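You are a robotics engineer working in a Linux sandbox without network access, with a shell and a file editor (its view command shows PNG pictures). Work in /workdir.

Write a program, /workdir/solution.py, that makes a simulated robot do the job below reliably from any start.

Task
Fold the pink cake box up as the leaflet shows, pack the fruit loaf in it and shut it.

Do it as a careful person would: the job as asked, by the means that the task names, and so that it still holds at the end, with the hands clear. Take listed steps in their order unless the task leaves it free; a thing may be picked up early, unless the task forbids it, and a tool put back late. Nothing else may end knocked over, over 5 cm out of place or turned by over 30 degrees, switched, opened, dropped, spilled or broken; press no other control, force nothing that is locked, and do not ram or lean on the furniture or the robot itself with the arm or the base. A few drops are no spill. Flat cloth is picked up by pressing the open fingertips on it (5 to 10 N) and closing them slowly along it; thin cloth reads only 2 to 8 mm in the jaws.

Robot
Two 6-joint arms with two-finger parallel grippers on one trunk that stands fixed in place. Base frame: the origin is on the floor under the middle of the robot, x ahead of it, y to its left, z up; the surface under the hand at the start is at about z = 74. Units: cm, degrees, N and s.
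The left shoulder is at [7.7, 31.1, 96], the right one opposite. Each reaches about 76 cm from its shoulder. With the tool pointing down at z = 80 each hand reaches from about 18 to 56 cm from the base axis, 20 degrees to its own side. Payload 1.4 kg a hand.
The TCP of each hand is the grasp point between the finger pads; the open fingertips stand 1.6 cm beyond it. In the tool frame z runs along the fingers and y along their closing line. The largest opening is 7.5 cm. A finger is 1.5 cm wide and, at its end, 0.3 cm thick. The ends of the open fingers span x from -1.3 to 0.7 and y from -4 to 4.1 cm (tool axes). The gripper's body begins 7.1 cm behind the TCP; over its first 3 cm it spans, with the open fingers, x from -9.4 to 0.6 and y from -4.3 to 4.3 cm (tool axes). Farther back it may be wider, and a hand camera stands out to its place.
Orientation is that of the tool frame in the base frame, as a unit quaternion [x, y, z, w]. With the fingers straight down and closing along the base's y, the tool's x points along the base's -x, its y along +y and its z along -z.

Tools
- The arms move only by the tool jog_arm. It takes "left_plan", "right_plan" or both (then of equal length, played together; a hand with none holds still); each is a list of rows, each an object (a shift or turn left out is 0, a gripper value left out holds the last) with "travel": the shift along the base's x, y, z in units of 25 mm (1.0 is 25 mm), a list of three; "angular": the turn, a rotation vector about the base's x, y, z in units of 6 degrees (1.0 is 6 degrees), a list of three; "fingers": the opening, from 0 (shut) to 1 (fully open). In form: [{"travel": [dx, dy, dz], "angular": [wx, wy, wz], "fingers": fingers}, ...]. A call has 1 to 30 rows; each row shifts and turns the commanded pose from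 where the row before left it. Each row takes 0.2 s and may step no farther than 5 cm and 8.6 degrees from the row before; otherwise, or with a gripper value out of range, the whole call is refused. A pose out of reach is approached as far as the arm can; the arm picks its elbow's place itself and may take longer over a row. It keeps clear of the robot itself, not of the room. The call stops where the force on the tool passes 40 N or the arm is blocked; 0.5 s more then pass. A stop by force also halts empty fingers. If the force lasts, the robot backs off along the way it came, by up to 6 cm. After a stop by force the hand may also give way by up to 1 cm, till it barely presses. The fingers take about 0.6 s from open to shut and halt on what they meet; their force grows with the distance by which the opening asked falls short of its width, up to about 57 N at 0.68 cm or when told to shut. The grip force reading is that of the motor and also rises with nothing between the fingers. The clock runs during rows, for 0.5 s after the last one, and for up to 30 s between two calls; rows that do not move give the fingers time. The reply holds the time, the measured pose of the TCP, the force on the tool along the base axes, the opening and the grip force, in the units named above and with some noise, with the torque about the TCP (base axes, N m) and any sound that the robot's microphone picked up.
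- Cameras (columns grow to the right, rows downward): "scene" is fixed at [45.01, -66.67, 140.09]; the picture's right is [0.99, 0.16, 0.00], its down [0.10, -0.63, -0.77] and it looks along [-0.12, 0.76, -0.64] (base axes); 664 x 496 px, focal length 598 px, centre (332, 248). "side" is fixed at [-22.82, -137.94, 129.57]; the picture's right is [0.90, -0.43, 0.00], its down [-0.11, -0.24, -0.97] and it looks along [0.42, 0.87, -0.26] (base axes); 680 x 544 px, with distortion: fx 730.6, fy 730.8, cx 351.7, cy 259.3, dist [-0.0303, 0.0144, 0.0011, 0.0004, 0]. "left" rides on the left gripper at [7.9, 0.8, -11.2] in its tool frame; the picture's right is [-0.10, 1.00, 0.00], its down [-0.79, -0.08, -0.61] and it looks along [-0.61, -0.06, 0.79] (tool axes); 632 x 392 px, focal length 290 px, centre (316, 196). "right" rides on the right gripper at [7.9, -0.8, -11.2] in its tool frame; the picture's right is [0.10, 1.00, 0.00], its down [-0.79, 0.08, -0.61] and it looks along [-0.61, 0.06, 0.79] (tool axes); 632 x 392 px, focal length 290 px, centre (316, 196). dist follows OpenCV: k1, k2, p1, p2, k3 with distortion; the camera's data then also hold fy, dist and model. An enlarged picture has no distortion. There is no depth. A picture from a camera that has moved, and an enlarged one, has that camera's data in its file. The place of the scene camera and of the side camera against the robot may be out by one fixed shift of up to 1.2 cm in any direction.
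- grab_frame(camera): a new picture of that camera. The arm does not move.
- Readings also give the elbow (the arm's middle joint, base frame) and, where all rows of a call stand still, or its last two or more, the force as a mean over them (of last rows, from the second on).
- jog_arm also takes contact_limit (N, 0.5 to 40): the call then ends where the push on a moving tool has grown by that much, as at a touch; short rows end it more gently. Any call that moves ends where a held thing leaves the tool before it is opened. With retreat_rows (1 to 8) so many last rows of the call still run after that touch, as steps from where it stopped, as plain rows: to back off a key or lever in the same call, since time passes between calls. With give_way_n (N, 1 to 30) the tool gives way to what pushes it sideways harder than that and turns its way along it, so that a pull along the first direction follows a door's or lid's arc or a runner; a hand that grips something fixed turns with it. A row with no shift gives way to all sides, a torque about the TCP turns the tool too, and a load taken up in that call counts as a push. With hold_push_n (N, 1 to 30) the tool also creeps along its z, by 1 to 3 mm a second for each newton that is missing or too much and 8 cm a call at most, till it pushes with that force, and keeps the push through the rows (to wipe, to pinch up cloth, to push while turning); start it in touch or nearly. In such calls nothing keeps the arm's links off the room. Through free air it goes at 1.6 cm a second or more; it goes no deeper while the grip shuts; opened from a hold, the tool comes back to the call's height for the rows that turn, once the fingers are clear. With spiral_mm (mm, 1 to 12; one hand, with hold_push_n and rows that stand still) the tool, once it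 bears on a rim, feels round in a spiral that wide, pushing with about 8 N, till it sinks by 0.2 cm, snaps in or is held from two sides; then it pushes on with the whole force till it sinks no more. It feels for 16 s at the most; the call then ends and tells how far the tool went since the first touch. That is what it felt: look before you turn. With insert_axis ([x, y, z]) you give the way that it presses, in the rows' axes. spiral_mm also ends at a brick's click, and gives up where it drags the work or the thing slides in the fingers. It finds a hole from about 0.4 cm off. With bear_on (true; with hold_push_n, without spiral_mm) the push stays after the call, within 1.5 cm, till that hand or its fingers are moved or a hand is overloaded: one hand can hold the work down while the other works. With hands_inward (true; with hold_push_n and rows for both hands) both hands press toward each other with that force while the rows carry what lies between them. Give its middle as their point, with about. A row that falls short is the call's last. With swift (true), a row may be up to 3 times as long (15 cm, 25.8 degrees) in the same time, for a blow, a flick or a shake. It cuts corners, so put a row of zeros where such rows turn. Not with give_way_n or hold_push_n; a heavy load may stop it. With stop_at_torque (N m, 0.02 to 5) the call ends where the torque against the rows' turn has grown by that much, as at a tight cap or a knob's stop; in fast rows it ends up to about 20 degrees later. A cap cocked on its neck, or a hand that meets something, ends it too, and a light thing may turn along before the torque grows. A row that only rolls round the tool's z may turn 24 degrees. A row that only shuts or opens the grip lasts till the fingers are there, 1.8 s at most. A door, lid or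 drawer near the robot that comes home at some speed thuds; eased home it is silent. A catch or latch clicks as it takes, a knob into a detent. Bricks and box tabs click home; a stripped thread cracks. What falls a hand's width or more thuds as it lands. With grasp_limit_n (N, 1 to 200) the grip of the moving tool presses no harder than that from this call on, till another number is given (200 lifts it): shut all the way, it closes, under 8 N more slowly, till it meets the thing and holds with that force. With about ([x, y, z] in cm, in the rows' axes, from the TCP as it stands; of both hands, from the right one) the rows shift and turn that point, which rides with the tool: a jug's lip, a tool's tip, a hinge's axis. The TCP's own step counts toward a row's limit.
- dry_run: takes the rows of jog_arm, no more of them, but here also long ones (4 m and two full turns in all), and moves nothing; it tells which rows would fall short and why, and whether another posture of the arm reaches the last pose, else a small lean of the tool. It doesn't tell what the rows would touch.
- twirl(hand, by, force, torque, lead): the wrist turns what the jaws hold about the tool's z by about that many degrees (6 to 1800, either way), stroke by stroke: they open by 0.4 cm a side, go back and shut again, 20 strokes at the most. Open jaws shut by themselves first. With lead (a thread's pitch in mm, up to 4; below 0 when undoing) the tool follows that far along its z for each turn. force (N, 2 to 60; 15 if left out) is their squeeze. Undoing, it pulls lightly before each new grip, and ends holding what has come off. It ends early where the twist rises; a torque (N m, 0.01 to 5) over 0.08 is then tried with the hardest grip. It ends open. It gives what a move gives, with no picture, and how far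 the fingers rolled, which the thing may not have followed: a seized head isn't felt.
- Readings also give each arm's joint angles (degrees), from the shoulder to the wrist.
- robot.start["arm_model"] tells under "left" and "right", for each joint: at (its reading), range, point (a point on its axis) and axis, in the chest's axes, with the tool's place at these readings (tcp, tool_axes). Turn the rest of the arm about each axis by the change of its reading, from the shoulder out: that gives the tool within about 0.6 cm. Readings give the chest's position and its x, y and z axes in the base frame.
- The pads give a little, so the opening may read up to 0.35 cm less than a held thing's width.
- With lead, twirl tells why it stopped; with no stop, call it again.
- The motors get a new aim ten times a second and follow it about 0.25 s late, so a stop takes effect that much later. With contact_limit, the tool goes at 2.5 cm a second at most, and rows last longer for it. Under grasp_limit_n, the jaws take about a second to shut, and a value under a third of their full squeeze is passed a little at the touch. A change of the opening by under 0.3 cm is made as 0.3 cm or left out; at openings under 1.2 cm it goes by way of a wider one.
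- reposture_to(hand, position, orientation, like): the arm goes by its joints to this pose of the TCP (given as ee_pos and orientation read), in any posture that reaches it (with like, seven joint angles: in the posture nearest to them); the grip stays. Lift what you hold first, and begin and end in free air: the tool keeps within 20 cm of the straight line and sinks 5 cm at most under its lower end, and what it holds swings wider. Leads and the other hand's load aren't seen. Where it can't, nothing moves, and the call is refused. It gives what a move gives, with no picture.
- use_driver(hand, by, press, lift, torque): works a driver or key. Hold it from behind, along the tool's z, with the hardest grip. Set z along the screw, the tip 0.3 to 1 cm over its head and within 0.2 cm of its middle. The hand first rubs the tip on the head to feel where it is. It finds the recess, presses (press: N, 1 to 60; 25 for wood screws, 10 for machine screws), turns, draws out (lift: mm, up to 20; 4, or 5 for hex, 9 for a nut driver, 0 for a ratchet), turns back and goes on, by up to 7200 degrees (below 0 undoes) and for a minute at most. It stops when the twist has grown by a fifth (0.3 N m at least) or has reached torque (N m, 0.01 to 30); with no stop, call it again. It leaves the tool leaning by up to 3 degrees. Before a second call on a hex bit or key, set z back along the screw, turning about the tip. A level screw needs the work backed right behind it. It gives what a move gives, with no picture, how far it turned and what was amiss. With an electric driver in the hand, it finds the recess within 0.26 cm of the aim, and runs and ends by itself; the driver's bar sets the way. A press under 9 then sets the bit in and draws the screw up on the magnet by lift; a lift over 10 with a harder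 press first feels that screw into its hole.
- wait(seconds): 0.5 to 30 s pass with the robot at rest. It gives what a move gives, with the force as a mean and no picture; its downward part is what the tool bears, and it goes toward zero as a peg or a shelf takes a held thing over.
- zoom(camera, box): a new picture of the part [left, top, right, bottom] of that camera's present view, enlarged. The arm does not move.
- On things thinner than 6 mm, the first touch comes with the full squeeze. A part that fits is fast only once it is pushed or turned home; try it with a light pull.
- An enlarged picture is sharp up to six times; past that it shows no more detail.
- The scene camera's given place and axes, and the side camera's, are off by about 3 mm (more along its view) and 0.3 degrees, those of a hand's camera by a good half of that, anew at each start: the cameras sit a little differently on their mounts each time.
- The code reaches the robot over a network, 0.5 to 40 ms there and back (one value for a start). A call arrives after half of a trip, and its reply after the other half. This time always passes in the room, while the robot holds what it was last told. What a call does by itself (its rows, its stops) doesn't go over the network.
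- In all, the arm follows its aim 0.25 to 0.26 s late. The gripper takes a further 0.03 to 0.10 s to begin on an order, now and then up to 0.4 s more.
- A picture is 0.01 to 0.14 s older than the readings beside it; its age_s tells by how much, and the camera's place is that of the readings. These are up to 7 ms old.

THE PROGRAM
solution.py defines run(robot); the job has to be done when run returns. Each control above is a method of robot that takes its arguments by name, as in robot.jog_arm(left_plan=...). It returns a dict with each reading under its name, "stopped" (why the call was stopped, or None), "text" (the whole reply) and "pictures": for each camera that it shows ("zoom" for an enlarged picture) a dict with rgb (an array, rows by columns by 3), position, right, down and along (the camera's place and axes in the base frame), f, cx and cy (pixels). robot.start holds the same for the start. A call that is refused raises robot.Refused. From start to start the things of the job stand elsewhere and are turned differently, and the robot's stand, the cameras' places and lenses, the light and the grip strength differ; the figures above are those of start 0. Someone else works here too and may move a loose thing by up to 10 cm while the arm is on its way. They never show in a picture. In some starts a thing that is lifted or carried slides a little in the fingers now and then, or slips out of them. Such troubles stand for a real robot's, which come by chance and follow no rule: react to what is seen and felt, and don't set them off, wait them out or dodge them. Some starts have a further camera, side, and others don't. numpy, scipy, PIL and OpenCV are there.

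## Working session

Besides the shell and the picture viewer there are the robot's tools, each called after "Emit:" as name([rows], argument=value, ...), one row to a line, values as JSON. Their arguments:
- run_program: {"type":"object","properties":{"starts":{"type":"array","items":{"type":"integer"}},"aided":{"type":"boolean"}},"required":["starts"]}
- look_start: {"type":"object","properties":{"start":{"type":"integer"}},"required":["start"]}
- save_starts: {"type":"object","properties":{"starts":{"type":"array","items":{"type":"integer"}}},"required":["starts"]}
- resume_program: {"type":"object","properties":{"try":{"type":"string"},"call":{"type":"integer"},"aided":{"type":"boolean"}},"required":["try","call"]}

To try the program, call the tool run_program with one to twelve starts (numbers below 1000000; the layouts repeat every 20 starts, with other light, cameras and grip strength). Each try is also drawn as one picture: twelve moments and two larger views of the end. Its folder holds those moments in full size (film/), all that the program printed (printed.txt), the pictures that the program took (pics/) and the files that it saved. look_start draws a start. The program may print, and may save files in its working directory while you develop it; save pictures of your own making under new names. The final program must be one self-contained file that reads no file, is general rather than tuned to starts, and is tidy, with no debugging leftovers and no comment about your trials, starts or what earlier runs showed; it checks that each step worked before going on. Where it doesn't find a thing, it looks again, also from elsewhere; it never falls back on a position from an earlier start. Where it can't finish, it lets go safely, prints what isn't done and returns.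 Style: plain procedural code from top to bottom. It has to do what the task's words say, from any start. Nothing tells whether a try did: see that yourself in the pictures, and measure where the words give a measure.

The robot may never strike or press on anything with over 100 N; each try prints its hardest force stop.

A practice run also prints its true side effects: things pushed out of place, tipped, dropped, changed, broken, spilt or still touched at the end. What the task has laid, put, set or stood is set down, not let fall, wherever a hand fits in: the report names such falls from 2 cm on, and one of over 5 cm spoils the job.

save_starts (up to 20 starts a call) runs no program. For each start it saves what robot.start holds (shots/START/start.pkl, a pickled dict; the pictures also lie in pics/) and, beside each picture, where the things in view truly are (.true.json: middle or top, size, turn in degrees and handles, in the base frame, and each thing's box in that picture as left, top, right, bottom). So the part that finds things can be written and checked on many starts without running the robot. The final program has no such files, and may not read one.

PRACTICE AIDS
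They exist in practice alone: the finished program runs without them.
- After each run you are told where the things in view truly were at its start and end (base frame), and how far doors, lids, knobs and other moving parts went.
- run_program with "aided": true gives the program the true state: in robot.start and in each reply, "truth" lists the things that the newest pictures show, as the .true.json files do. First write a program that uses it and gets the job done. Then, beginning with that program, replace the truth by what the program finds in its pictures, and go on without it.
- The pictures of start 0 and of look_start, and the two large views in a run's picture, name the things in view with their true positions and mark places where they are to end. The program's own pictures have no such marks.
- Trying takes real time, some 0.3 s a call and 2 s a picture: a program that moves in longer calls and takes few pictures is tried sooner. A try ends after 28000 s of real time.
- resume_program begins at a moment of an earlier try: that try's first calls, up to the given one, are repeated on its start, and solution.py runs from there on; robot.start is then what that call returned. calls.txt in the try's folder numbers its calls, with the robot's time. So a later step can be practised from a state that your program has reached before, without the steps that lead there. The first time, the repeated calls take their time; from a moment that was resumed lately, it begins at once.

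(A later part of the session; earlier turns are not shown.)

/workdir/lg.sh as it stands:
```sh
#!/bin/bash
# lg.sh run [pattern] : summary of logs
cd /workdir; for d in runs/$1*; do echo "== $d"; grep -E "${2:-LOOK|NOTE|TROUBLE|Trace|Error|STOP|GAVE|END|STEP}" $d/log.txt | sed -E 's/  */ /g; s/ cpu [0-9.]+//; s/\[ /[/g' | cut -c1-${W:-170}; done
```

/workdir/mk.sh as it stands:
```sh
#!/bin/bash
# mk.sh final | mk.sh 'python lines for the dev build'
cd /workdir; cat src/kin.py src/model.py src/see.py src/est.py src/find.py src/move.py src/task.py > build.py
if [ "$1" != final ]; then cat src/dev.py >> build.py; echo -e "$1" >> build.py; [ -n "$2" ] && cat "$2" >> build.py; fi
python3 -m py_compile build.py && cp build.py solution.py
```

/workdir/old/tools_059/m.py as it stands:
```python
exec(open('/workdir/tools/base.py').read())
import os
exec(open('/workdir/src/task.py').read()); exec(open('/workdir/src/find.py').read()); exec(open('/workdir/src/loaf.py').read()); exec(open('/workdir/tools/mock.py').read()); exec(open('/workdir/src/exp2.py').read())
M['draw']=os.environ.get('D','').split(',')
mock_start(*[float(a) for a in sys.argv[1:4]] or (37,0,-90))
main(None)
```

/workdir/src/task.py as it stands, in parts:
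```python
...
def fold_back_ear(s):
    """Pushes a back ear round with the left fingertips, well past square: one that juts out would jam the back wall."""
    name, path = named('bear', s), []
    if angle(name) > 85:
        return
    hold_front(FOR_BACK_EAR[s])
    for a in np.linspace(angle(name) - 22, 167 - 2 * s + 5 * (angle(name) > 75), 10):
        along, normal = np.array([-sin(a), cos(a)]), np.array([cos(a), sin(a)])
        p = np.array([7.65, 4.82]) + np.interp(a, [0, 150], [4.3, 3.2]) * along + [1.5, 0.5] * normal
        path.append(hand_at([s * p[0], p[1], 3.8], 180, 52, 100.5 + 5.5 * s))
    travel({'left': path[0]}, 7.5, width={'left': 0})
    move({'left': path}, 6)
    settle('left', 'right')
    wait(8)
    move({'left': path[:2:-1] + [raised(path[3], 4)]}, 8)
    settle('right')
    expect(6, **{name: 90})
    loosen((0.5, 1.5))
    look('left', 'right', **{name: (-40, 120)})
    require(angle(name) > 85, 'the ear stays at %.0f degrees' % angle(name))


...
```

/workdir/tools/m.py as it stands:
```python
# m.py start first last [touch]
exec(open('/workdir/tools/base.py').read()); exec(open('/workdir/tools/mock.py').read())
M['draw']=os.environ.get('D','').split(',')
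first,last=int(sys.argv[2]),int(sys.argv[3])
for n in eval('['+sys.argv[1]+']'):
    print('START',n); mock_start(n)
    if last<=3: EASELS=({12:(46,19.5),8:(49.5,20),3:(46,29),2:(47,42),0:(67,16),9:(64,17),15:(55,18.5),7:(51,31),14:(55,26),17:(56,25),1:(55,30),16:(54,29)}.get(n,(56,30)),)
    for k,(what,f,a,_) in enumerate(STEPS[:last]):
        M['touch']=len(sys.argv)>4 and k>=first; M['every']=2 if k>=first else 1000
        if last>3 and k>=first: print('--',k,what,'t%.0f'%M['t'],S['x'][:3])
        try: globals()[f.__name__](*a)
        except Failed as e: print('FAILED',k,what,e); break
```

```bash
cd /workdir && for d in runs/079* runs/080*; do echo == $d; grep -E "fold_back_ear|TROUBLE|raise_back|survey_lid|Error" $d/log.txt | grep -v "^ t " | cut -c1-200; done
```

```text
== runs/079_start4
 m fold_back_ear:1225 #252 t437 bearL 149 | l tip [-5.1 1.9 3.6] off [0.5 0.1 -0.2] F [5. -1. -2.] w 0.00
 s fold_back_ear:1226 #255 t440 bearL 160 | l tip [-5.6 1.8 3.7] off [-0. 0. -0.1] F [5. -2. -3.] w 0.00 | r tip [-2.4 -4.9 3.5] off [-0.1 -0. 0.1] F [-1. -1. 6.] w 0.90
 w fold_back_ear:1227 #256 t448 
 m fold_back_ear:1228 #257 t451 bearL 95 | l tip [-6.7 8. 7.7] off [-0.2 -0.4 -0.1] F [1. -1. -3.] w 0.00
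 s fold_back_ear:1229 #257 t451 | r tip [-2.4 -4.9 3.4] off [-0.1 -0. 0. ] F [-0. -1. 6.] w 0.90
LOOK 3 fold_back_ear:1232 #259 agree 118/123 124/125 err [0.1 0.1 0. ] inner 91/86 top 89/95 cpu 1.1
 m fold_back_ear:1225 #268 t465 bearR 146 | l tip [5. 1.9 3.6] off [-0.3 0.1 -0.2] F [-4. 5. 3.] w 0.00
 s fold_back_ear:1226 #271 t468 bearR 149 | l tip [5.2 1.9 3.8] off [-0.2 0. -0. ] F [1. -1. -1.] w 0.00 | r tip [-2.5 -5. 3.5] off [-0.1 -0. 0.1] F [1. -0. 7.] w 0.90
 w fold_back_ear:1227 #272 t476 
 m fold_back_ear:1228 #273 t479 bearR 89 | l tip [6.7 8.5 7.2] off [0. -0. -0.6] F [-0. -1. -2.] w 0.00
 s fold_back_ear:1229 #274 t480 | r tip [-2.4 -5. 3.4] off [0. 0.1 0. ] F [0. -0. 7.] w 0.90
LOOK 6 fold_back_ear:1232 #276 agree 102/104 103/105 err [ 0.  -0.  -0.1] inner 91/86 top 89/95 cpu 1.1
 m raise_back:1254 #279 t486 | l tip [-2. 27. 7.5] off [-0. 0. -0.5] F [-3. -1. -0.] w 0.00
 m raise_back:1255 #280 t489 | box [36.1 -12.3 0. ] tilt 38 | r tip [-2.3 -7.2 3. ] off [0.2 -0.1 0.1] F [-4. 0. 3.] w 0.90
 m raise_back:1257 #281 t494 back 90 lid 6 | box [36.1 -11.2 0. ] | r tip [-2.4 -5.2 3.5] off [0.1 -0.2 0.1] F [-4. -4. 1.] w 0.90 | l tip [-2.4 4.7 8.2] off [-0.4 0.6 -0.7] F [-3. 3. 3.] w 0.00
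 w raise_back:1258 #282 t502 
 m raise_back:1259 #283 t506 back 47 lid 1 | box [36.1 -11.3 1. ] | l tip [-1.9 23.3 8.2] off [0.1 0.1 -0.2] F [-2. -1. 1.] w 0.00
 g raise_back:1260 #285 t508 | r tip [-2.3 -5.2 3.6] off [0.2 -0.3 0.2] F [1. -0. -1.] w 2.99
 m raise_back:1261 #286 t509 | r tip [-2.4 -4.9 8.1] off [0.2 -0.2 0.1] F [1. -1. -3.] w 2.99
LOOK 8 survey_lid:1242 #290 agree 190/195 102/104 err [-0.   0.1 -0.4] inner 91/86 top 89/93 cpu 1.8
== runs/080_start8
 m fold_back_ear:1225 #277 t482 bearL 140 | box [40.9 -8.9 -2. ] | l tip [-4.9 2. 4. ] off [0.7 0.2 0.2] F [4. -1. -2.] w 0.00
 s fold_back_ear:1226 #280 t485 bearL 150 | l tip [-5.5 1.7 3.9] off [0.1 -0. 0.1] F [4. -1. -3.] w 0.00 | r tip [-2.8 -5.2 3.4] off [-0.2 -0.1 0. ] F [-6. -3. 0.] w 0.87
 w fold_back_ear:1227 #281 t493 bearL 153
 m fold_back_ear:1228 #282 t496 bearL 91 | box [40.7 -8.6 -2. ] | l tip [-6.4 8.2 7.9] off [-0.1 -0.1 0.1] F [0. -2. -3.] w 0.00
 s fold_back_ear:1229 #285 t499 | box [41. -8.7 -2. ] | r tip [-2.7 -5.1 3.4] off [-0.1 -0. -0. ] F [-5. -4. 1.] w 0.87
LOOK 3 fold_back_ear:1232 #287 agree 128/133 130/131 err [ 0.1 -0.2  0.1]  cpu 1.5
 m fold_back_ear:1225 #296 t513 bearR 139 | box [35.6 -10.8 0. ] | l tip [5.1 2.4 3.5] off [-0.3 0.5 -0.3] F [-6. 4. 2.] w 0.00
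 s fold_back_ear:1226 #299 t516 bearR 145 | box [36. -10.7 0. ] | l tip [5.4 2. 3.7] off [0.1 0.2 -0.1] F [0. -0. 1.] w 0.00 | r tip [-2.4 -5.1 3.3] off [0.2 -0. -0.1] F [-4. -1. 2.] w 0.87
 w fold_back_ear:1227 #300 t525 
 m fold_back_ear:1228 #301 t528 bearR 85 | l tip [6.7 8.7 7.6] off [-0. 0.2 -0.2] F [-1. -0. -3.] w 0.00
 s fold_back_ear:1229 #302 t529 | box [35.7 -10.7 0. ] | r tip [-2.6 -5. 3.4] off [0. 0.1 -0. ] F [5. 2. -1.] w 0.87
LOOK 6 fold_back_ear:1232 #304 agree 106/111 107/107 err [ 0.2 -0.3  0.1]  cpu 1.3
 m raise_back:1254 #307 t535 | l tip [-2. 27.2 8.3] off [0. 0.2 0.3] F [-1. -1. -4.] w 0.00
 m raise_back:1255 #308 t537 | box [36. -12.1 0. ] tilt 37 | r tip [-2.2 -7.1 2.8] off [0.4 -0.1 -0.1] F [-3. 1. 2.] w 0.87
 m raise_back:1257 #309 t542 back 87 bearR 89 lid 6 | box [35.7 -11.3 0. ] | r tip [-2.7 -5.3 3.3] off [-0.1 -0.4 -0.1] F [-3. -3. 0.] w 0.87 | l tip [-2.1 4.9 8.3] off [-0.1 0.8 -0.7] F [-4. 4. 2.] w
 w raise_back:1258 #310 t551 
 m raise_back:1259 #311 t554 back 45 bearR 86 lid 1 | l tip [-1.9 23.3 8.4] off [0.1 0.1 -0. ] F [-3. -2. 2.] w 0.00
 g raise_back:1260 #313 t557 | r tip [-2.6 -5.3 3.4] off [0. -0.4 0. ] F [-0. 1. 0.] w 2.99
 m raise_back:1261 #314 t558 | r tip [-2.4 -4.8 8.2] off [0.2 -0.1 0.2] F [0. -1. -2.] w 2.99
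LOOK 8 survey_lid:1242 #318 agree 190/198 87/89 err [ 0.2 -0.2  0.1]  cpu 2.1
```

```bash
cd /workdir && sed -i 's/167 - 2 \* s + 5 \* (angle(name) > 75)/170 + 5 * (angle(name) > 75)/' src/task.py && python3 tools/m.py 17 8 11 | tail -5; ./mk.sh "DEV.update(retry=True)"
```

```text
 fold_side:1071        t93 easel 1.1 lwrist;  
-- 8 turn the left back ear in t266 [37.5 -5.   0. ]
 slide_held:969        t271 easel 2.2 box;  
-- 9 turn the right back ear in t291 [41. -9. -2.]
-- 10 fold the back wall up t311 [ 36. -11.   0.]
```

Emit:
run_program(starts=[9,10,11,13,14,15], aided=true)

```text
start 9: the program ran to its end; ended at 959 s after 576 calls; force stops 0; side effects: none; picture: runs/081_start9/film.png
truly, at the start (base frame, cm): pink cake box middle [38.6, 9.2, 74.1], turned 171.0 degrees; fruit loaf middle [41.7, -29.3, 75.5], turned -64.0 degrees; pink cake box inside top [38.5, 9.1, 74.3], turned 171.0 degrees; pink cake box right side middle [28.4, 10.8, 74.1], turned to -0.0 degrees (shut 90.0, open 0.0); pink cake box right back ear middle [27.2, 3.1, 74.1], turned to 0.0 degrees (shut 90.0, open 0.0); pink cake box right front ear middle [29.5, 18.5, 74.1], turned to -0.0 degrees (shut 90.0, open 0.0); pink cake box lid flap middle [35.2, -12.5, 74.1], turned to -0.0 degrees (shut 90.0, open 0.0); pink cake box right lid wing middle [27.3, -4.6, 74.1], turned to 0.0 degrees (shut 90.0, open 0.0); pink cake box back wall middle [37.4, 1.5, 74.1], turned to -0.0 degrees (shut 90.0, open 0.0); pink cake box front wall middle [39.7, 17.0, 74.1], turned to -0.0 degrees (shut 90.0, open 0.0); pink cake box lid middle [36.3, -5.7, 74.1], turned to -0.0 degrees (shut 90.0, open 0.0); pink cake box wall top middle [40.2, 19.9, 74.1],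 turned to -0.0 degrees (shut 90.0, open 0.0); pink cake box inner wall middle [40.6, 22.8, 74.1], turned to 0.0 degrees (shut 90.0, open 0.0); pink cake box left lid wing middle [45.1, -7.3, 74.1], turned to 0.0 degrees (shut 90.0, open 0.0); pink cake box left side middle [48.8, 7.7, 74.1], turned to -0.0 degrees (shut 90.0, open 0.0); pink cake box left back ear middle [47.6, 0.0, 74.1], turned to 0.0 degrees (shut 90.0, open 0.0)
truly, at the end (base frame, cm): pink cake box middle [33.5, -2.2, 74.1], turned -2.0 degrees; fruit loaf middle [33.7, -2.4, 75.8], turned -2.0 degrees; pink cake box wall top middle [33.3, -7.1, 79.5], turned to 84.9 degrees (shut 90.0, open 0.0); pink cake box front wall middle [33.3, -7.4, 76.8], turned to 89.5 degrees (shut 90.0, open 0.0); pink cake box inner wall middle [33.3, -6.7, 76.9], turned to 94.3 degrees (shut 90.0, open 0.0); pink cake box lid flap middle [33.4, -6.3, 77.1], turned to 86.5 degrees (shut 90.0, open 0.0); pink cake box left front ear middle [28.6, -6.9, 76.8], turned to 89.6 degrees (shut 90.0, open 0.0); pink cake box lid middle [33.5, -1.5, 79.4], turned to 93.3 degrees (shut 90.0, open 0.0); pink cake box back wall middle [33.7, 3.0, 76.8], turned to 87.7 degrees (shut 90.0, open 0.0); pink cake box left back ear middle [29.0, 2.7, 76.8], turned to 90.0 degrees (shut 90.0, open 0.0); pink cake box right back ear middle [38.4, 2.4, 76.8], turned to 89.8 degrees (shut 90.0, open 0.0); pink cake box right lid wing middle [40.7, -2.0, 77.6], turned to 91.8 degrees (shut 90.0, open 0.0); pink cake box left lid wing middle [26.4, -1.5, 77.6], turned to 91.0 degrees (shut 90.0, open 0.0); pink cake box right side middle [41.2, -2.5, 76.8], turned to 89.7 degrees (shut 90.0, open 0.0); pink cake box left side middle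 [25.8, -2.0, 76.8], turned to 89.7 degrees (shut 90.0, open 0.0)
truly, parts that move: pink cake box right side turns from 90 (shut) to 0 (open) degrees: -0 at the start, -0 to 145.9 on the way, 89.7 at the end; pink cake box right back ear turns from 90 (shut) to 0 (open) degrees: 0 at the start, -26.7 to 155.6 on the way, 89.8 at the end; pink cake box right front ear turns from 90 (shut) to 0 (open) degrees: -0 at the start, -26.8 to 149 on the way, 89.6 at the end; pink cake box lid flap turns from 90 (shut) to 0 (open) degrees: -0 at the start, -17.2 to 121.3 on the way, 86.5 at the end; pink cake box right lid wing turns from 90 (shut) to 0 (open) degrees: 0 at the start, 0 to 156.5 on the way, 91.8 at the end; pink cake box back wall turns from 90 (shut) to 0 (open) degrees: -0 at the start, -0.5 to 90.6 on the way, 87.7 at the end; pink cake box front wall turns from 90 (shut) to 0 (open) degrees: -0 at the start, -0 to 90.5 on the way, 89.5 at the end; pink cake box lid turns from 90 (shut) to 0 (open) degrees: -0 at the start, -3.4 to 93.6 on the way, 93.3 at the end

start 10: the program ran to its end; ended at 758 s after 438 calls; force stops 0; side effects: none; picture: runs/081_start10/film.png
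truly, at the start (base frame, cm): pink cake box middle [42.2, 12.1, 74.1], turned -116.0 degrees; fruit loaf middle [39.1, -9.3, 75.5], turned -171.0 degrees; pink cake box inside top [42.4, 12.0, 74.3], turned -116.0 degrees; pink cake box wall top middle [32.5, 16.8, 74.1], turned to -0.0 degrees (shut 90.0, open 0.0); pink cake box inner wall middle [29.8, 18.0, 74.1], turned to 0.0 degrees (shut 90.0, open 0.0); pink cake box front wall middle [35.2, 15.5, 74.1], turned to -0.0 degrees (shut 90.0, open 0.0); pink cake box left front ear middle [39.7, 24.7, 74.1], turned to -0.0 degrees (shut 90.0, open 0.0); pink cake box left side middle [46.7, 21.4, 74.1], turned to -0.0 degrees (shut 90.0, open 0.0); pink cake box right front ear middle [30.7, 6.1, 74.1], turned to -0.0 degrees (shut 90.0, open 0.0); pink cake box right side middle [37.7, 2.8, 74.1], turned to -0.0 degrees (shut 90.0, open 0.0); pink cake box back wall middle [49.3, 8.7, 74.1], turned to -0.0 degrees (shut 90.0, open 0.0); pink cake box left back ear middle [53.7, 18.0, 74.1], turned to 0.0 degrees (shut 90.0, open 0.0); pink cake box right back ear middle [44.7, -0.6, 74.1], turned to 0.0 degrees (shut 90.0, open 0.0); pink cake box lid middle [55.8, 5.5, 74.1], turned to -0.0 degrees (shut 90.0, open 0.0); pink cake box left lid wing middle [59.9, 13.5, 74.1], turned to 0.0 degrees (shut 90.0, open 0.0); pink cake box right lid wing middle [52.1, -2.7, 74.1], turned to 0.0 degrees (shut 90.0, open 0.0)
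truly, at the end (base frame, cm): pink cake box middle [33.1, -2.1, 74.1], turned -4.0 degrees; fruit loaf middle [32.6, -2.1, 75.8], turned 176.0 degrees; pink cake box inside top [33.1, -1.9, 74.3], turned -4.0 degrees; pink cake box wall top middle [32.8, -6.9, 79.5], turned to 88.3 degrees (shut 90.0, open 0.0); pink cake box lid flap middle [32.8, -6.1, 78.1], turned to 91.2 degrees (shut 90.0, open 0.0); pink cake box front wall middle [32.8, -7.2, 76.8], turned to 89.5 degrees (shut 90.0, open 0.0); pink cake box inner wall middle [32.8, -6.5, 76.9], turned to 90.9 degrees (shut 90.0, open 0.0); pink cake box left front ear middle [28.1, -6.6, 76.8], turned to 89.6 degrees (shut 90.0, open 0.0); pink cake box lid middle [33.2, -1.3, 79.9], turned to 87.7 degrees (shut 90.0, open 0.0); pink cake box back wall middle [33.5, 3.2, 76.8], turned to 87.2 degrees (shut 90.0, open 0.0); pink cake box left lid wing middle [26.0, -1.2, 78.1], turned to 91.1 degrees (shut 90.0, open 0.0); pink cake box right lid wing middle [40.3, -2.2, 78.1], turned to 92.3 degrees (shut 90.0, open 0.0); pink cake box right back ear middle [38.2, 2.4, 76.8], turned to 89.5 degrees (shut 90.0, open 0.0); pink cake box left side middle [25.5, -1.5, 76.8], turned to 89.9 degrees (shut 90.0, open 0.0); pink cake box right side middle [40.8, -2.6, 76.8], turned to 89.9 degrees (shut 90.0, open 0.0); pink cake box left back ear middle [28.8, 3.1, 76.8], turned to 89.6 degrees (shut 90.0, open 0.0)
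truly, parts that move: pink cake box wall top turns from 90 (shut) to 0 (open) degrees: -0 at the start, -0 to 97.6 on the way, 88.3 at the end; pink cake box inner wall turns from 90 (shut) to 0 (open) degrees: 0 at the start, 0 to 110.2 on the way, 90.9 at the end; pink cake box front wall turns from 90 (shut) to 0 (open) degrees: -0 at the start, -0.9 to 90.6 on the way, 89.5 at the end; pink cake box left front ear turns from 90 (shut) to 0 (open) degrees: -0 at the start, -26 to 145.8 on the way, 89.6 at the end; pink cake box left side turns from 90 (shut) to 0 (open) degrees: -0 at the start, -0 to 145.6 on the way, 89.9 at the end; pink cake box right front ear turns from 90 (shut) to 0 (open) degrees: -0 at the start, -28.6 to 144.6 on the way, 89.6 at the end; pink cake box right side turns from 90 (shut) to 0 (open) degrees: -0 at the start, -0 to 147 on the way, 89.9 at the end; pink cake box back wall turns from 90 (shut) to 0 (open) degrees: -0 at the start, -0.3 to 90.6 on the way, 87.2 at the end

start 11: the program ran to its end; ended at 809 s after 479 calls; force stops 0; side effects: none; picture: runs/081_start11/film.png
truly, at the start (base frame, cm): pink cake box middle [35.8, 15.4, 74.1], turned -114.0 degrees; fruit loaf middle [37.1, -12.5, 75.5], turned -129.0 degrees; pink cake box inside top [36.0, 15.3, 74.3], turned -114.0 degrees; pink cake box right back ear middle [38.6, 2.8, 74.1], turned to 0.0 degrees (shut 90.0, open 0.0); pink cake box right side middle [31.6, 6.0, 74.1], turned to -0.0 degrees (shut 90.0, open 0.0); pink cake box right lid wing middle [46.1, 0.8, 74.1], turned to 0.0 degrees (shut 90.0, open 0.0); pink cake box right front ear middle [24.5, 9.2, 74.1], turned to -0.0 degrees (shut 90.0, open 0.0);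 pink cake box front wall middle [28.7, 18.6, 74.1], turned to -0.0 degrees (shut 90.0, open 0.0); pink cake box wall top middle [26.0, 19.8, 74.1], turned to -0.0 degrees (shut 90.0, open 0.0); pink cake box inner wall middle [23.3, 21.0, 74.1], turned to -0.0 degrees (shut 90.0, open 0.0); pink cake box left front ear middle [33.0, 27.9, 74.1], turned to -0.0 degrees (shut 90.0, open 0.0); pink cake box back wall middle [43.0, 12.1, 74.1], turned to -0.0 degrees (shut 90.0, open 0.0); pink cake box left side middle [40.1, 24.8, 74.1], turned to -0.0 degrees (shut 90.0, open 0.0); pink cake box lid middle [49.6, 9.1, 74.1], turned to -0.0 degrees (shut 90.0, open 0.0); pink cake box left back ear middle [47.1, 21.6, 74.1], turned to 0.0 degrees (shut 90.0, open 0.0); pink cake box lid flap middle [55.8, 6.3, 74.1], turned to -0.0 degrees (shut 90.0, open 0.0)
truly, at the end (base frame, cm): pink cake box middle [32.0, -3.3, 74.1], turned -3.0 degrees; fruit loaf middle [31.9, -3.3, 75.8], turned 177.0 degrees; pink cake box inside top [32.0, -3.2, 74.3], turned -3.0 degrees; pink cake box wall top middle [31.7, -8.2, 79.5], turned to 89.9 degrees (shut 90.0, open 0.0); pink cake box left front ear middle [27.0, -7.9, 76.8], turned to 89.6 degrees (shut 90.0, open 0.0); pink cake box front wall middle [31.7, -8.5, 76.8], turned to 89.5 degrees (shut 90.0, open 0.0); pink cake box inner wall middle [31.7, -7.8, 76.8], turned to 89.3 degrees (shut 90.0, open 0.0); pink cake box lid flap middle [32.2, 0.5, 87.0], turned to 80.7 degrees (shut 90.0, open 0.0); pink cake box left side middle [24.3, -2.9, 76.8], turned to 89.8 degrees (shut 90.0, open 0.0); pink cake box left lid wing middle [25.2, 2.5, 82.5], turned to 92.0 degrees (shut 90.0, open 0.0); pink cake box lid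 middle [32.4, 3.9, 82.8], turned to 54.9 degrees (shut 90.0, open 0.0); pink cake box left back ear middle [27.5, 1.8, 76.8], turned to 89.2 degrees (shut 90.0, open 0.0); pink cake box right side middle [39.6, -3.8, 76.8], turned to 89.8 degrees (shut 90.0, open 0.0); pink cake box right lid wing middle [39.4, 1.7, 82.5], turned to 92.7 degrees (shut 90.0, open 0.0); pink cake box right back ear middle [37.0, 1.3, 76.8], turned to 88.6 degrees (shut 90.0, open 0.0); pink cake box back wall middle [32.4, 3.5, 76.2], turned to 50.8 degrees (shut 90.0, open 0.0)
truly, parts that move: pink cake box right back ear turns from 90 (shut) to 0 (open) degrees: 0 at the start, -26.4 to 152.8 on the way, 88.6 at the end; pink cake box right side turns from 90 (shut) to 0 (open) degrees: -0 at the start, -0 to 145.8 on the way, 89.8 at the end; pink cake box right lid wing turns from 90 (shut) to 0 (open) degrees: 0 at the start, 0 to 157.4 on the way, 92.7 at the end; pink cake box right front ear turns from 90 (shut) to 0 (open) degrees: -0 at the start, -26.5 to 149.7 on the way, 89.6 at the end; pink cake box front wall turns from 90 (shut) to 0 (open) degrees: -0 at the start, -0.3 to 90.6 on the way, 89.5 at the end; pink cake box wall top turns from 90 (shut) to 0 (open) degrees: -0 at the start, -0 to 97.4 on the way, 89.9 at the end; pink cake box inner wall turns from 90 (shut) to 0 (open) degrees: -0 at the start, -0 to 107 on the way, 89.3 at the end; pink cake box left front ear turns from 90 (shut) to 0 (open) degrees: -0 at the start, -25.7 to 149.1 on the way, 89.6 at the end

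start 13: the program ran to its end; ended at 788 s after 451 calls; force stops 0; side effects: none; picture: runs/081_start13/film.png
truly, at the start (base frame, cm): pink cake box middle [40.8, 23.2, 74.1], turned 28.0 degrees; fruit loaf middle [42.0, -4.2, 75.5], turned -97.0 degrees; pink cake box inside top [40.7, 23.4, 74.3], turned 28.0 degrees; pink cake box left back ear middle [28.1, 25.2, 74.1], turned to 0.0 degrees (shut 90.0, open 0.0); pink cake box left lid wing middle [25.6, 32.5, 74.1], turned to 0.0 degrees (shut 90.0, open 0.0); pink cake box back wall middle [37.1, 30.1, 74.1], turned to -0.0 degrees (shut 90.0, open 0.0); pink cake box left side middle [31.8, 18.3, 74.1], turned to -0.0 degrees (shut 90.0, open 0.0); pink cake box lid middle [33.6, 36.5, 74.1], turned to -0.0 degrees (shut 90.0, open 0.0); pink cake box lid flap middle [30.4, 42.5, 74.1], turned to -0.0 degrees (shut 90.0, open 0.0); pink cake box left front ear middle [35.5, 11.5, 74.1], turned to -0.0 degrees (shut 90.0, open 0.0); pink cake box right lid wing middle [41.4, 41.0, 74.1], turned to 0.0 degrees (shut 90.0, open 0.0); pink cake box right back ear middle [46.2, 35.0, 74.1], turned to 0.0 degrees (shut 90.0, open 0.0); pink cake box front wall middle [44.6, 16.4, 74.1], turned to -0.0 degrees (shut 90.0, open 0.0); pink cake box right side middle [49.9, 28.2, 74.1], turned to -0.0 degrees (shut 90.0, open 0.0); pink cake box wall top middle [46.0, 13.7, 74.1], turned to -0.0 degrees (shut 90.0, open 0.0); pink cake box inner wall middle [47.4, 11.1, 74.1], turned to 0.0 degrees (shut 90.0, open 0.0)
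truly, at the end (base frame, cm): pink cake box middle [33.7, -1.8, 74.1], turned -4.0 degrees; fruit loaf middle [33.2, -1.8, 75.8], turned 176.0 degrees; pink cake box wall top middle [33.4, -6.7, 79.5], turned to 89.4 degrees (shut 90.0, open 0.0); pink cake box front wall middle [33.3, -7.0, 76.8], turned to 89.5 degrees (shut 90.0, open 0.0); pink cake box inner wall middle [33.4, -6.3, 76.8], turned to 89.9 degrees (shut 90.0, open 0.0); pink cake box lid flap middle [33.4, -5.9, 77.0], turned to 85.9 degrees (shut 90.0, open 0.0); pink cake box left front ear middle [28.7, -6.3, 76.8], turned to 89.6 degrees (shut 90.0, open 0.0); pink cake box lid middle [33.8, -1.1, 79.3], turned to 93.9 degrees (shut 90.0, open 0.0); pink cake box back wall middle [34.1, 3.4, 76.8], turned to 87.7 degrees (shut 90.0, open 0.0); pink cake box left back ear middle [29.4, 3.3, 76.8], turned to 89.7 degrees (shut 90.0, open 0.0); pink cake box right lid wing middle [40.9, -1.8, 77.5], turned to 92.1 degrees (shut 90.0, open 0.0); pink cake box right side middle [41.3, -2.4, 76.8], turned to 90.0 degrees (shut 90.0, open 0.0); pink cake box left lid wing middle [26.6, -0.8, 77.5], turned to 91.3 degrees (shut 90.0, open 0.0); pink cake box left side middle [26.1, -1.3, 76.8], turned to 90.0 degrees (shut 90.0, open 0.0)
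truly, parts that move: pink cake box left back ear turns from 90 (shut) to 0 (open) degrees: 0 at the start, -27.6 to 166.9 on the way, 89.7 at the end; pink cake box left lid wing turns from 90 (shut) to 0 (open) degrees: 0 at the start, 0 to 155 on the way, 91.3 at the end; pink cake box back wall turns from 90 (shut) to 0 (open) degrees: -0 at the start, -1.3 to 90.5 on the way, 87.7 at the end; pink cake box left side turns from 90 (shut) to 0 (open) degrees: -0 at the start, -0 to 146.2 on the way, 90 at the end; pink cake box lid turns from 90 (shut) to 0 (open) degrees: -0 at the start, -0.6 to 96.2 on the way, 93.9 at the end; pink cake box lid flap turns from 90 (shut) to 0 (open) degrees: -0 at the start, -15.9 to 122.2 on the way, 85.9 at the end; pink cake box left front ear turns from 90 (shut) to 0 (open) degrees: -0 at the start, -27.6 to 149.1 on the way, 89.6 at the end; pink cake box right lid wing turns from 90 (shut) to 0 (open) degrees: 0 at the start, 0 to 157.2 on the way, 92.1 at the end

start 14: the program ran to its end; ended at 841 s after 494 calls; force stops 0; side effects: none; picture: runs/081_start14/film.png
truly, at the start (base frame, cm): pink cake box middle [36.1, 15.7, 74.1], turned -2.0 degrees; fruit loaf middle [31.9, -8.1, 75.5], turned 22.0 degrees; pink cake box inside top [36.1, 15.9, 74.3], turned -2.0 degrees; pink cake box inner wall middle [35.6, 2.0, 74.1], turned to 0.0 degrees (shut 90.0, open 0.0); pink cake box back wall middle [36.4, 23.6, 74.1], turned to -0.0 degrees (shut 90.0, open 0.0); pink cake box left back ear middle [26.1, 23.9, 74.1], turned to 0.0 degrees (shut 90.0, open 0.0); pink cake box left front ear middle [25.5, 8.4, 74.1], turned to -0.0 degrees (shut 90.0, open 0.0); pink cake box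 wall top middle [35.7, 4.9, 74.1], turned to -0.0 degrees (shut 90.0, open 0.0); pink cake box lid middle [36.7, 30.8, 74.1], turned to -0.0 degrees (shut 90.0, open 0.0); pink cake box left lid wing middle [27.7, 31.4, 74.1], turned to 0.0 degrees (shut 90.0, open 0.0); pink cake box left side middle [25.8, 16.1, 74.1], turned to -0.0 degrees (shut 90.0, open 0.0); pink cake box front wall middle [35.8, 7.9, 74.1], turned to -0.0 degrees (shut 90.0, open 0.0); pink cake box right back ear middle [46.7, 23.1, 74.1], turned to 0.0 degrees (shut 90.0, open 0.0); pink cake box lid flap middle [36.9, 37.7, 74.1], turned to -0.0 degrees (shut 90.0, open 0.0); pink cake box right lid wing middle [45.7, 30.7, 74.1], turned to 0.0 degrees (shut 90.0, open 0.0); pink cake box right side middle [46.4, 15.3, 74.1], turned to -0.0 degrees (shut 90.0, open 0.0)
truly, at the end (base frame, cm): pink cake box middle [32.8, -1.0, 74.1], turned -4.0 degrees; pink cake box wall top middle [32.4, -5.9, 79.5], turned to 87.8 degrees (shut 90.0, open 0.0); pink cake box front wall middle [32.4, -6.2, 76.8], turned to 89.5 degrees (shut 90.0, open 0.0); pink cake box inner wall middle [32.5, -5.5, 76.9], turned to 91.4 degrees (shut 90.0, open 0.0); pink cake box lid flap middle [32.5, -5.0, 77.0], turned to 85.7 degrees (shut 90.0, open 0.0); pink cake box left front ear middle [27.7, -5.5, 76.8], turned to 89.6 degrees (shut 90.0, open 0.0); pink cake box lid middle [32.8, -0.3, 79.3], turned to 94.0 degrees (shut 90.0, open 0.0); pink cake box back wall middle [33.1, 4.2, 76.8], turned to 87.7 degrees (shut 90.0, open 0.0); pink cake box left back ear middle [28.4, 4.1, 76.8], turned to 89.5 degrees (shut 90.0, open 0.0); pink cake box right back ear middle [37.8, 3.5, 76.8], turned to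 89.5 degrees (shut 90.0, open 0.0); pink cake box right lid wing middle [39.9, -1.0, 77.5], turned to 91.4 degrees (shut 90.0, open 0.0); pink cake box left lid wing middle [25.7, 0.0, 77.5], turned to 90.8 degrees (shut 90.0, open 0.0); pink cake box right side middle [40.4, -1.6, 76.8], turned to 89.7 degrees (shut 90.0, open 0.0); pink cake box left side middle [25.1, -0.5, 76.8], turned to 89.7 degrees (shut 90.0, open 0.0); cake box leaflet middle [60.6, 47.2, 87.3], turned -87.0 degrees
truly, parts that move: pink cake box inner wall turns from 90 (shut) to 0 (open) degrees: 0 at the start, 0 to 109 on the way, 91.4 at the end; pink cake box back wall turns from 90 (shut) to 0 (open) degrees: -0 at the start, -0.9 to 90.5 on the way, 87.7 at the end; pink cake box left back ear turns from 90 (shut) to 0 (open) degrees: 0 at the start, -28.7 to 153.4 on the way, 89.5 at the end; pink cake box left front ear turns from 90 (shut) to 0 (open) degrees: -0 at the start, -28.8 to 145.4 on the way, 89.6 at the end; pink cake box wall top turns from 90 (shut) to 0 (open) degrees: -0 at the start, -0 to 97.3 on the way, 87.8 at the end; pink cake box lid turns from 90 (shut) to 0 (open) degrees: -0 at the start, -0.7 to 94 on the way, 94 at the end; pink cake box left lid wing turns from 90 (shut) to 0 (open) degrees: 0 at the start, 0 to 155.3 on the way, 90.8 at the end; pink cake box left side turns from 90 (shut) to 0 (open) degrees: -0 at the start, -0 to 147.1 on the way, 89.7 at the end

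start 15: the program ran to its end; ended at 805 s after 456 calls; force stops 0; side effects: none; picture: runs/081_start15/film.png
truly, at the start (base frame, cm): pink cake box middle [30.6, 15.3, 74.1], turned -166.0 degrees; fruit loaf middle [34.6, -16.1, 75.5], turned -110.0 degrees; pink cake box inside top [30.7, 15.1, 74.3], turned -166.0 degrees; pink cake box front wall middle [28.8, 22.9, 74.1], turned to -0.0 degrees (shut 90.0, open 0.0); pink cake box wall top middle [28.0, 25.8, 74.1], turned to -0.0 degrees (shut 90.0, open 0.0); pink cake box inner wall middle [27.3, 28.7, 74.1], turned to 0.0 degrees (shut 90.0, open 0.0); pink cake box left front ear middle [38.8, 25.3, 74.1], turned to -0.0 degrees (shut 90.0, open 0.0); pink cake box left side middle [40.6, 17.8, 74.1], turned to -0.0 degrees (shut 90.0, open 0.0); pink cake box right front ear middle [18.8, 20.3, 74.1], turned to -0.0 degrees (shut 90.0, open 0.0); pink cake box right side middle [20.6, 12.8, 74.1], turned to -0.0 degrees (shut 90.0, open 0.0); pink cake box back wall middle [32.5, 7.7, 74.1], turned to -0.0 degrees (shut 90.0, open 0.0); pink cake box left back ear middle [42.5, 10.2, 74.1], turned to 0.0 degrees (shut 90.0, open 0.0); pink cake box right back ear middle [22.5, 5.3, 74.1], turned to 0.0 degrees (shut 90.0, open 0.0); pink cake box lid middle [34.3, 0.6, 74.1], turned to -0.0 degrees (shut 90.0, open 0.0); pink cake box left lid wing middle [43.1, 2.5, 74.1], turned to 0.0 degrees (shut 90.0, open 0.0); pink cake box right lid wing middle [25.6, -1.8, 74.1], turned to 0.0 degrees (shut 90.0, open 0.0)
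truly, at the end (base frame, cm): pink cake box middle [32.7, -0.8, 74.1], turned -2.0 degrees; fruit loaf middle [32.1, -0.9, 75.8], turned 178.0 degrees; pink cake box wall top middle [32.5, -5.6, 79.5], turned to 87.6 degrees (shut 90.0, open 0.0); pink cake box front wall middle [32.5, -6.0, 76.8], turned to 89.5 degrees (shut 90.0, open 0.0); pink cake box inner wall middle [32.5, -5.2, 76.9], turned to 91.6 degrees (shut 90.0, open 0.0); pink cake box lid flap middle [32.5, -4.8, 77.0], turned to 86.2 degrees (shut 90.0, open 0.0); pink cake box left front ear middle [27.8, -5.4, 76.8], turned to 89.6 degrees (shut 90.0, open 0.0); pink cake box lid middle [32.7, -0.1, 79.3], turned to 93.6 degrees (shut 90.0, open 0.0); pink cake box back wall middle [32.9, 4.5, 76.8], turned to 87.7 degrees (shut 90.0, open 0.0); pink cake box left back ear middle [28.2, 4.2, 76.8], turned to 89.8 degrees (shut 90.0, open 0.0); pink cake box right back ear middle [37.6, 3.9, 76.8], turned to 89.5 degrees (shut 90.0, open 0.0); pink cake box right lid wing middle [39.9, -0.6, 77.5], turned to 91.9 degrees (shut 90.0, open 0.0); pink cake box left lid wing middle [25.6, 0.0, 77.5], turned to 91.5 degrees (shut 90.0, open 0.0); pink cake box right side middle [40.4, -1.1, 76.8], turned to 89.7 degrees (shut 90.0, open 0.0); pink cake box left side middle [25.1, -0.5, 76.8], turned to 89.7 degrees (shut 90.0, open 0.0); cake box leaflet middle [62.8, 39.8, 87.3], turned -83.0 degrees
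truly, parts that move: pink cake box front wall turns from 90 (shut) to 0 (open) degrees: -0 at the start, -1.3 to 90.7 on the way, 89.5 at the end; pink cake box wall top turns from 90 (shut) to 0 (open) degrees: -0 at the start, -0.1 to 97.6 on the way, 87.6 at the end; pink cake box inner wall turns from 90 (shut) to 0 (open) degrees: 0 at the start, 0 to 108.1 on the way, 91.6 at the end; pink cake box left front ear turns from 90 (shut) to 0 (open) degrees: -0 at the start, -23.2 to 144.7 on the way, 89.6 at the end; pink cake box left side turns from 90 (shut) to 0 (open) degrees: -0 at the start, -0 to 144.6 on the way, 89.7 at the end; pink cake box right front ear turns from 90 (shut) to 0 (open) degrees: -0 at the start, -27 to 149.7 on the way, 89.6 at the end; pink cake box right side turns from 90 (shut) to 0 (open) degrees: -0 at the start, -0 to 145.9 on the way, 89.7 at the end; pink cake box back wall turns from 90 (shut) to 0 (open) degrees: -0 at the start, -0.3 to 90.5 on the way, 87.7 at the end
```

```bash
cd /workdir && ./lg.sh 081 'TROUBLE|Trace|Error|NOTE|END|FINI|GAVE' | grep -v "left the tool\|head pan"
```

```text
== runs/081_start10
 NOTE 228 heard: click, click
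FINISHED
END back 87 bearL 90 bearR 90 fearL 90 fearR 90 flap 91 front 90 inner 91 lid 88 sideL 90 sideR 90 top 88 wingL 91 wingR 92 box [33.1 -2.1 -4. ] loaf [32.6 -2.1 176. 1.8]
== runs/081_start11
 NOTE 212 heard: click, click
TROUBLE shut_lid () the box is not where it was #420
 NOTE 444 left hand out of reach, approached as far as the arm can: row 6 (row 6: the arm would meet the other arm; short by 1.5 cm and 1.0 degrees)
TROUBLE shut_lid () left hand out of reach, approached as far as the arm can: row 6 (row 6: the arm would meet the other arm; short by 1.5 cm and 1.0 degrees) #444
 NOTE 448 right hand out of reach, approached as far as the arm can: row 1 (row 1: the arm would meet the other arm; short by 0.7 cm and 0.0 degrees)
TROUBLE g ({'right': array([[-1. , 0.05, -0. , 29.96],
 NOTE 449 right hand out of reach, approached as far as the arm can: row 1 (row 1: the arm would meet the other arm; short by 2.6 cm and 1.0 degrees)
TROUBLE g ({'right': array([[-1. , 0.05, -0. , 29.72],
 NOTE 450 right hand out of reach, approached as far as the arm can: row 1 (row 1: the arm would meet the other arm; short by 2.4 cm and 2.0 degrees)
TROUBLE g ({'right': array([[-1. , 0.05, -0.01, 29.6 ],
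 NOTE 451 right hand out of reach, approached as far as the arm can: row 1 (row 1: the arm would meet the other arm; short by 2.5 cm and 1.0 degrees)
TROUBLE g ({'right': array([[-1. , 0.05, -0.01, 29.6 ],
 NOTE 453 left hand out of reach, approached as far as the arm can: row 1 (row 1: the arm would meet the other arm; short by 0.4 cm and 1.0 degrees)
 NOTE 453 right hand out of reach, approached as far as the arm can: row 1 (row 1: the arm would meet the other arm; short by 2.2 cm and 1.0 degrees)
TROUBLE find_box () left hand out of reach, approached as far as the arm can: row 1 (row 1: the arm would meet the other arm; short by 0.4 cm and 1.0 degrees) #453
TROUBLE anchor ('left',) it found no way there; nothing moved #456
 NOTE 457 right hand out of reach, approached as far as the arm can: row 1 (row 1: the arm would meet the other arm; short by 2.1 cm and 1.0 degrees)
TROUBLE g ({'right': array([[-1. , 0.05, -0.02, 29.32],
 NOTE 458 right hand out of reach, approached as far as the arm can: row 1 (row 1: the arm would meet the other arm; short by 2.7 cm and 2.0 degrees)
TROUBLE g ({'right': array([[-1. , 0.05, -0.02, 29.31],
 NOTE 459 right hand out of reach, approached as far as the arm can: row 1 (row 1: the arm would meet the other arm; short by 2.4 cm and 1.0 degrees)
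TROUBLE g ({'right': array([[-1. , 0.05, -0.02, 29.24],
 NOTE 460 right hand out of reach, approached as far as the arm can: row 1 (row 1: the arm would meet the other arm; short by 2.5 cm and 1.0 degrees)
TROUBLE g ({'right': array([[-1. , 0.05, -0.02, 29.24],
TROUBLE anchor ('right',) it found no way there; nothing moved #461
 NOTE 462 left hand out of reach, approached as far as the arm can: row 1 (row 1: the arm would meet the other arm; short by 0.9 cm and 1.0 degrees)
 NOTE 462 right hand out of reach, approached as far as the arm can: row 1 (row 1: the arm would meet the other arm; short by 4.1 cm and 1.0 degrees)
TROUBLE find_box () left hand out of reach, approached as far as the arm can: row 1 (row 1: the arm would meet the other arm; short by 0.9 cm and 1.0 degrees) #462
TROUBLE anchor ('left',) it found no way there; nothing moved #465
 NOTE 466 right hand out of reach, approached as far as the arm can: row 1 (row 1: the arm would meet the other arm; short by 1.6 cm and 1.0 degrees)
TROUBLE g ({'right': array([[-1. , 0.05, -0.02, 29.32],
 NOTE 467 right hand out of reach, approached as far as the arm can: row 1 (row 1: the arm would meet the other arm; short by 2.5 cm and 1.0 degrees)
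TROUBLE g ({'right': array([[-1. , 0.05, -0.02, 29.32],
 NOTE 468 right hand out of reach, approached as far as the arm can: row 1 (row 1: the arm would meet the other arm; short by 2.5 cm and 1.0 degrees)
TROUBLE g ({'right': array([[-1. , 0.05, -0.02, 29.2 ],
 NOTE 469 right hand out of reach, approached as far as the arm can: row 1 (row 1: the arm would meet the other arm; short by 2.4 cm and 1.0 degrees)
TROUBLE g ({'right': array([[-1. , 0.05, -0.02, 29.2 ],
TROUBLE anchor ('right',) it found no way there; nothing moved #470
 NOTE 471 right hand out of reach, approached as far as the arm can: row 1 (row 1: the arm would meet the other arm; short by 4.6 cm and 1.0 degrees)
TROUBLE find_box () right hand out of reach, approached as far as the arm can: row 1 (row 1: the arm would meet the other arm; short by 4.6 cm and 1.0 degrees) #471
TROUBLE anchor ('left',) it found no way there; nothing moved #474
 NOTE 475 right hand out of reach, approached as far as the arm can: row 2 (row 2: the arm would meet the other arm; short by 0.4 cm and 0.0 degrees)
TROUBLE g ({'right': array([[-1. , 0.05, -0.02, 29.41],
 NOTE 476 right hand out of reach, approached as far as the arm can: row 1 (row 1: the arm would meet the other arm; short by 2.6 cm and 1.0 degrees)
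TROUBLE g ({'right': array([[-1. , 0.05, -0.03, 29.32],
 NOTE 477 right hand out of reach, approached as far as the arm can: row 1 (row 1: the arm would meet the other arm; short by 2.5 cm and 1.0 degrees)
TROUBLE g ({'right': array([[-1. , 0.05, -0.03, 29.23],
 NOTE 478 right hand out of reach, approached as far as the arm can: row 1 (row 1: the arm would meet the other arm; short by 2.4 cm and 1.0 degrees)
TROUBLE g ({'right': array([[-1. , 0.05, -0.03, 29.23],
GAVE UP shut the lid right hand out of reach, approached as far as the arm can: row 1 (row 1: the arm would meet the other arm; short by 4.6 cm and 1.0 degrees)
END back 51 bearL 89 bearR 89 fearL 90 fearR 90 flap 81 front 90 inner 89 lid 55 sideL 90 sideR 90 top 90 wingL 92 wingR 93 box [32. -3.3 -3. ] loaf [31.9 -3.3 177. 1.8] 
== runs/081_start13
 NOTE 235 heard: click, click
FINISHED
END back 88 bearL 90 bearR 90 fearL 90 fearR 90 flap 86 front 90 inner 90 lid 94 sideL 90 sideR 90 top 89 wingL 91 wingR 92 box [33.7 -1.8 -4. ] loaf [33.2 -1.8 176. 1.8]
== runs/081_start14
 NOTE 287 heard: click, click
FINISHED
END back 88 bearL 90 bearR 90 fearL 90 fearR 90 flap 86 front 90 inner 91 lid 94 sideL 90 sideR 90 top 88 wingL 91 wingR 91 box [32.8 -1. -4. ] loaf [32.6 -1.2 -4. 1.8] t
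== runs/081_start15
 NOTE 249 heard: click, click
FINISHED
END back 88 bearL 90 bearR 90 fearL 90 fearR 90 flap 86 front 90 inner 92 lid 94 sideL 90 sideR 90 top 88 wingL 92 wingR 92 box [32.7 -0.8 -2. ] loaf [32.1 -0.9 178. 1.8]
== runs/081_start9
TROUBLE fold_front () the tabs do not click into their slots #293
 NOTE 377 heard: click, click
FINISHED
END back 88 bearL 90 bearR 90 fearL 90 fearR 90 flap 86 front 90 inner 94 lid 93 sideL 90 sideR 90 top 85 wingL 91 wingR 92 box [33.5 -2.2 -2. ] loaf [33.7 -2.4 -2. 1.8] 
```

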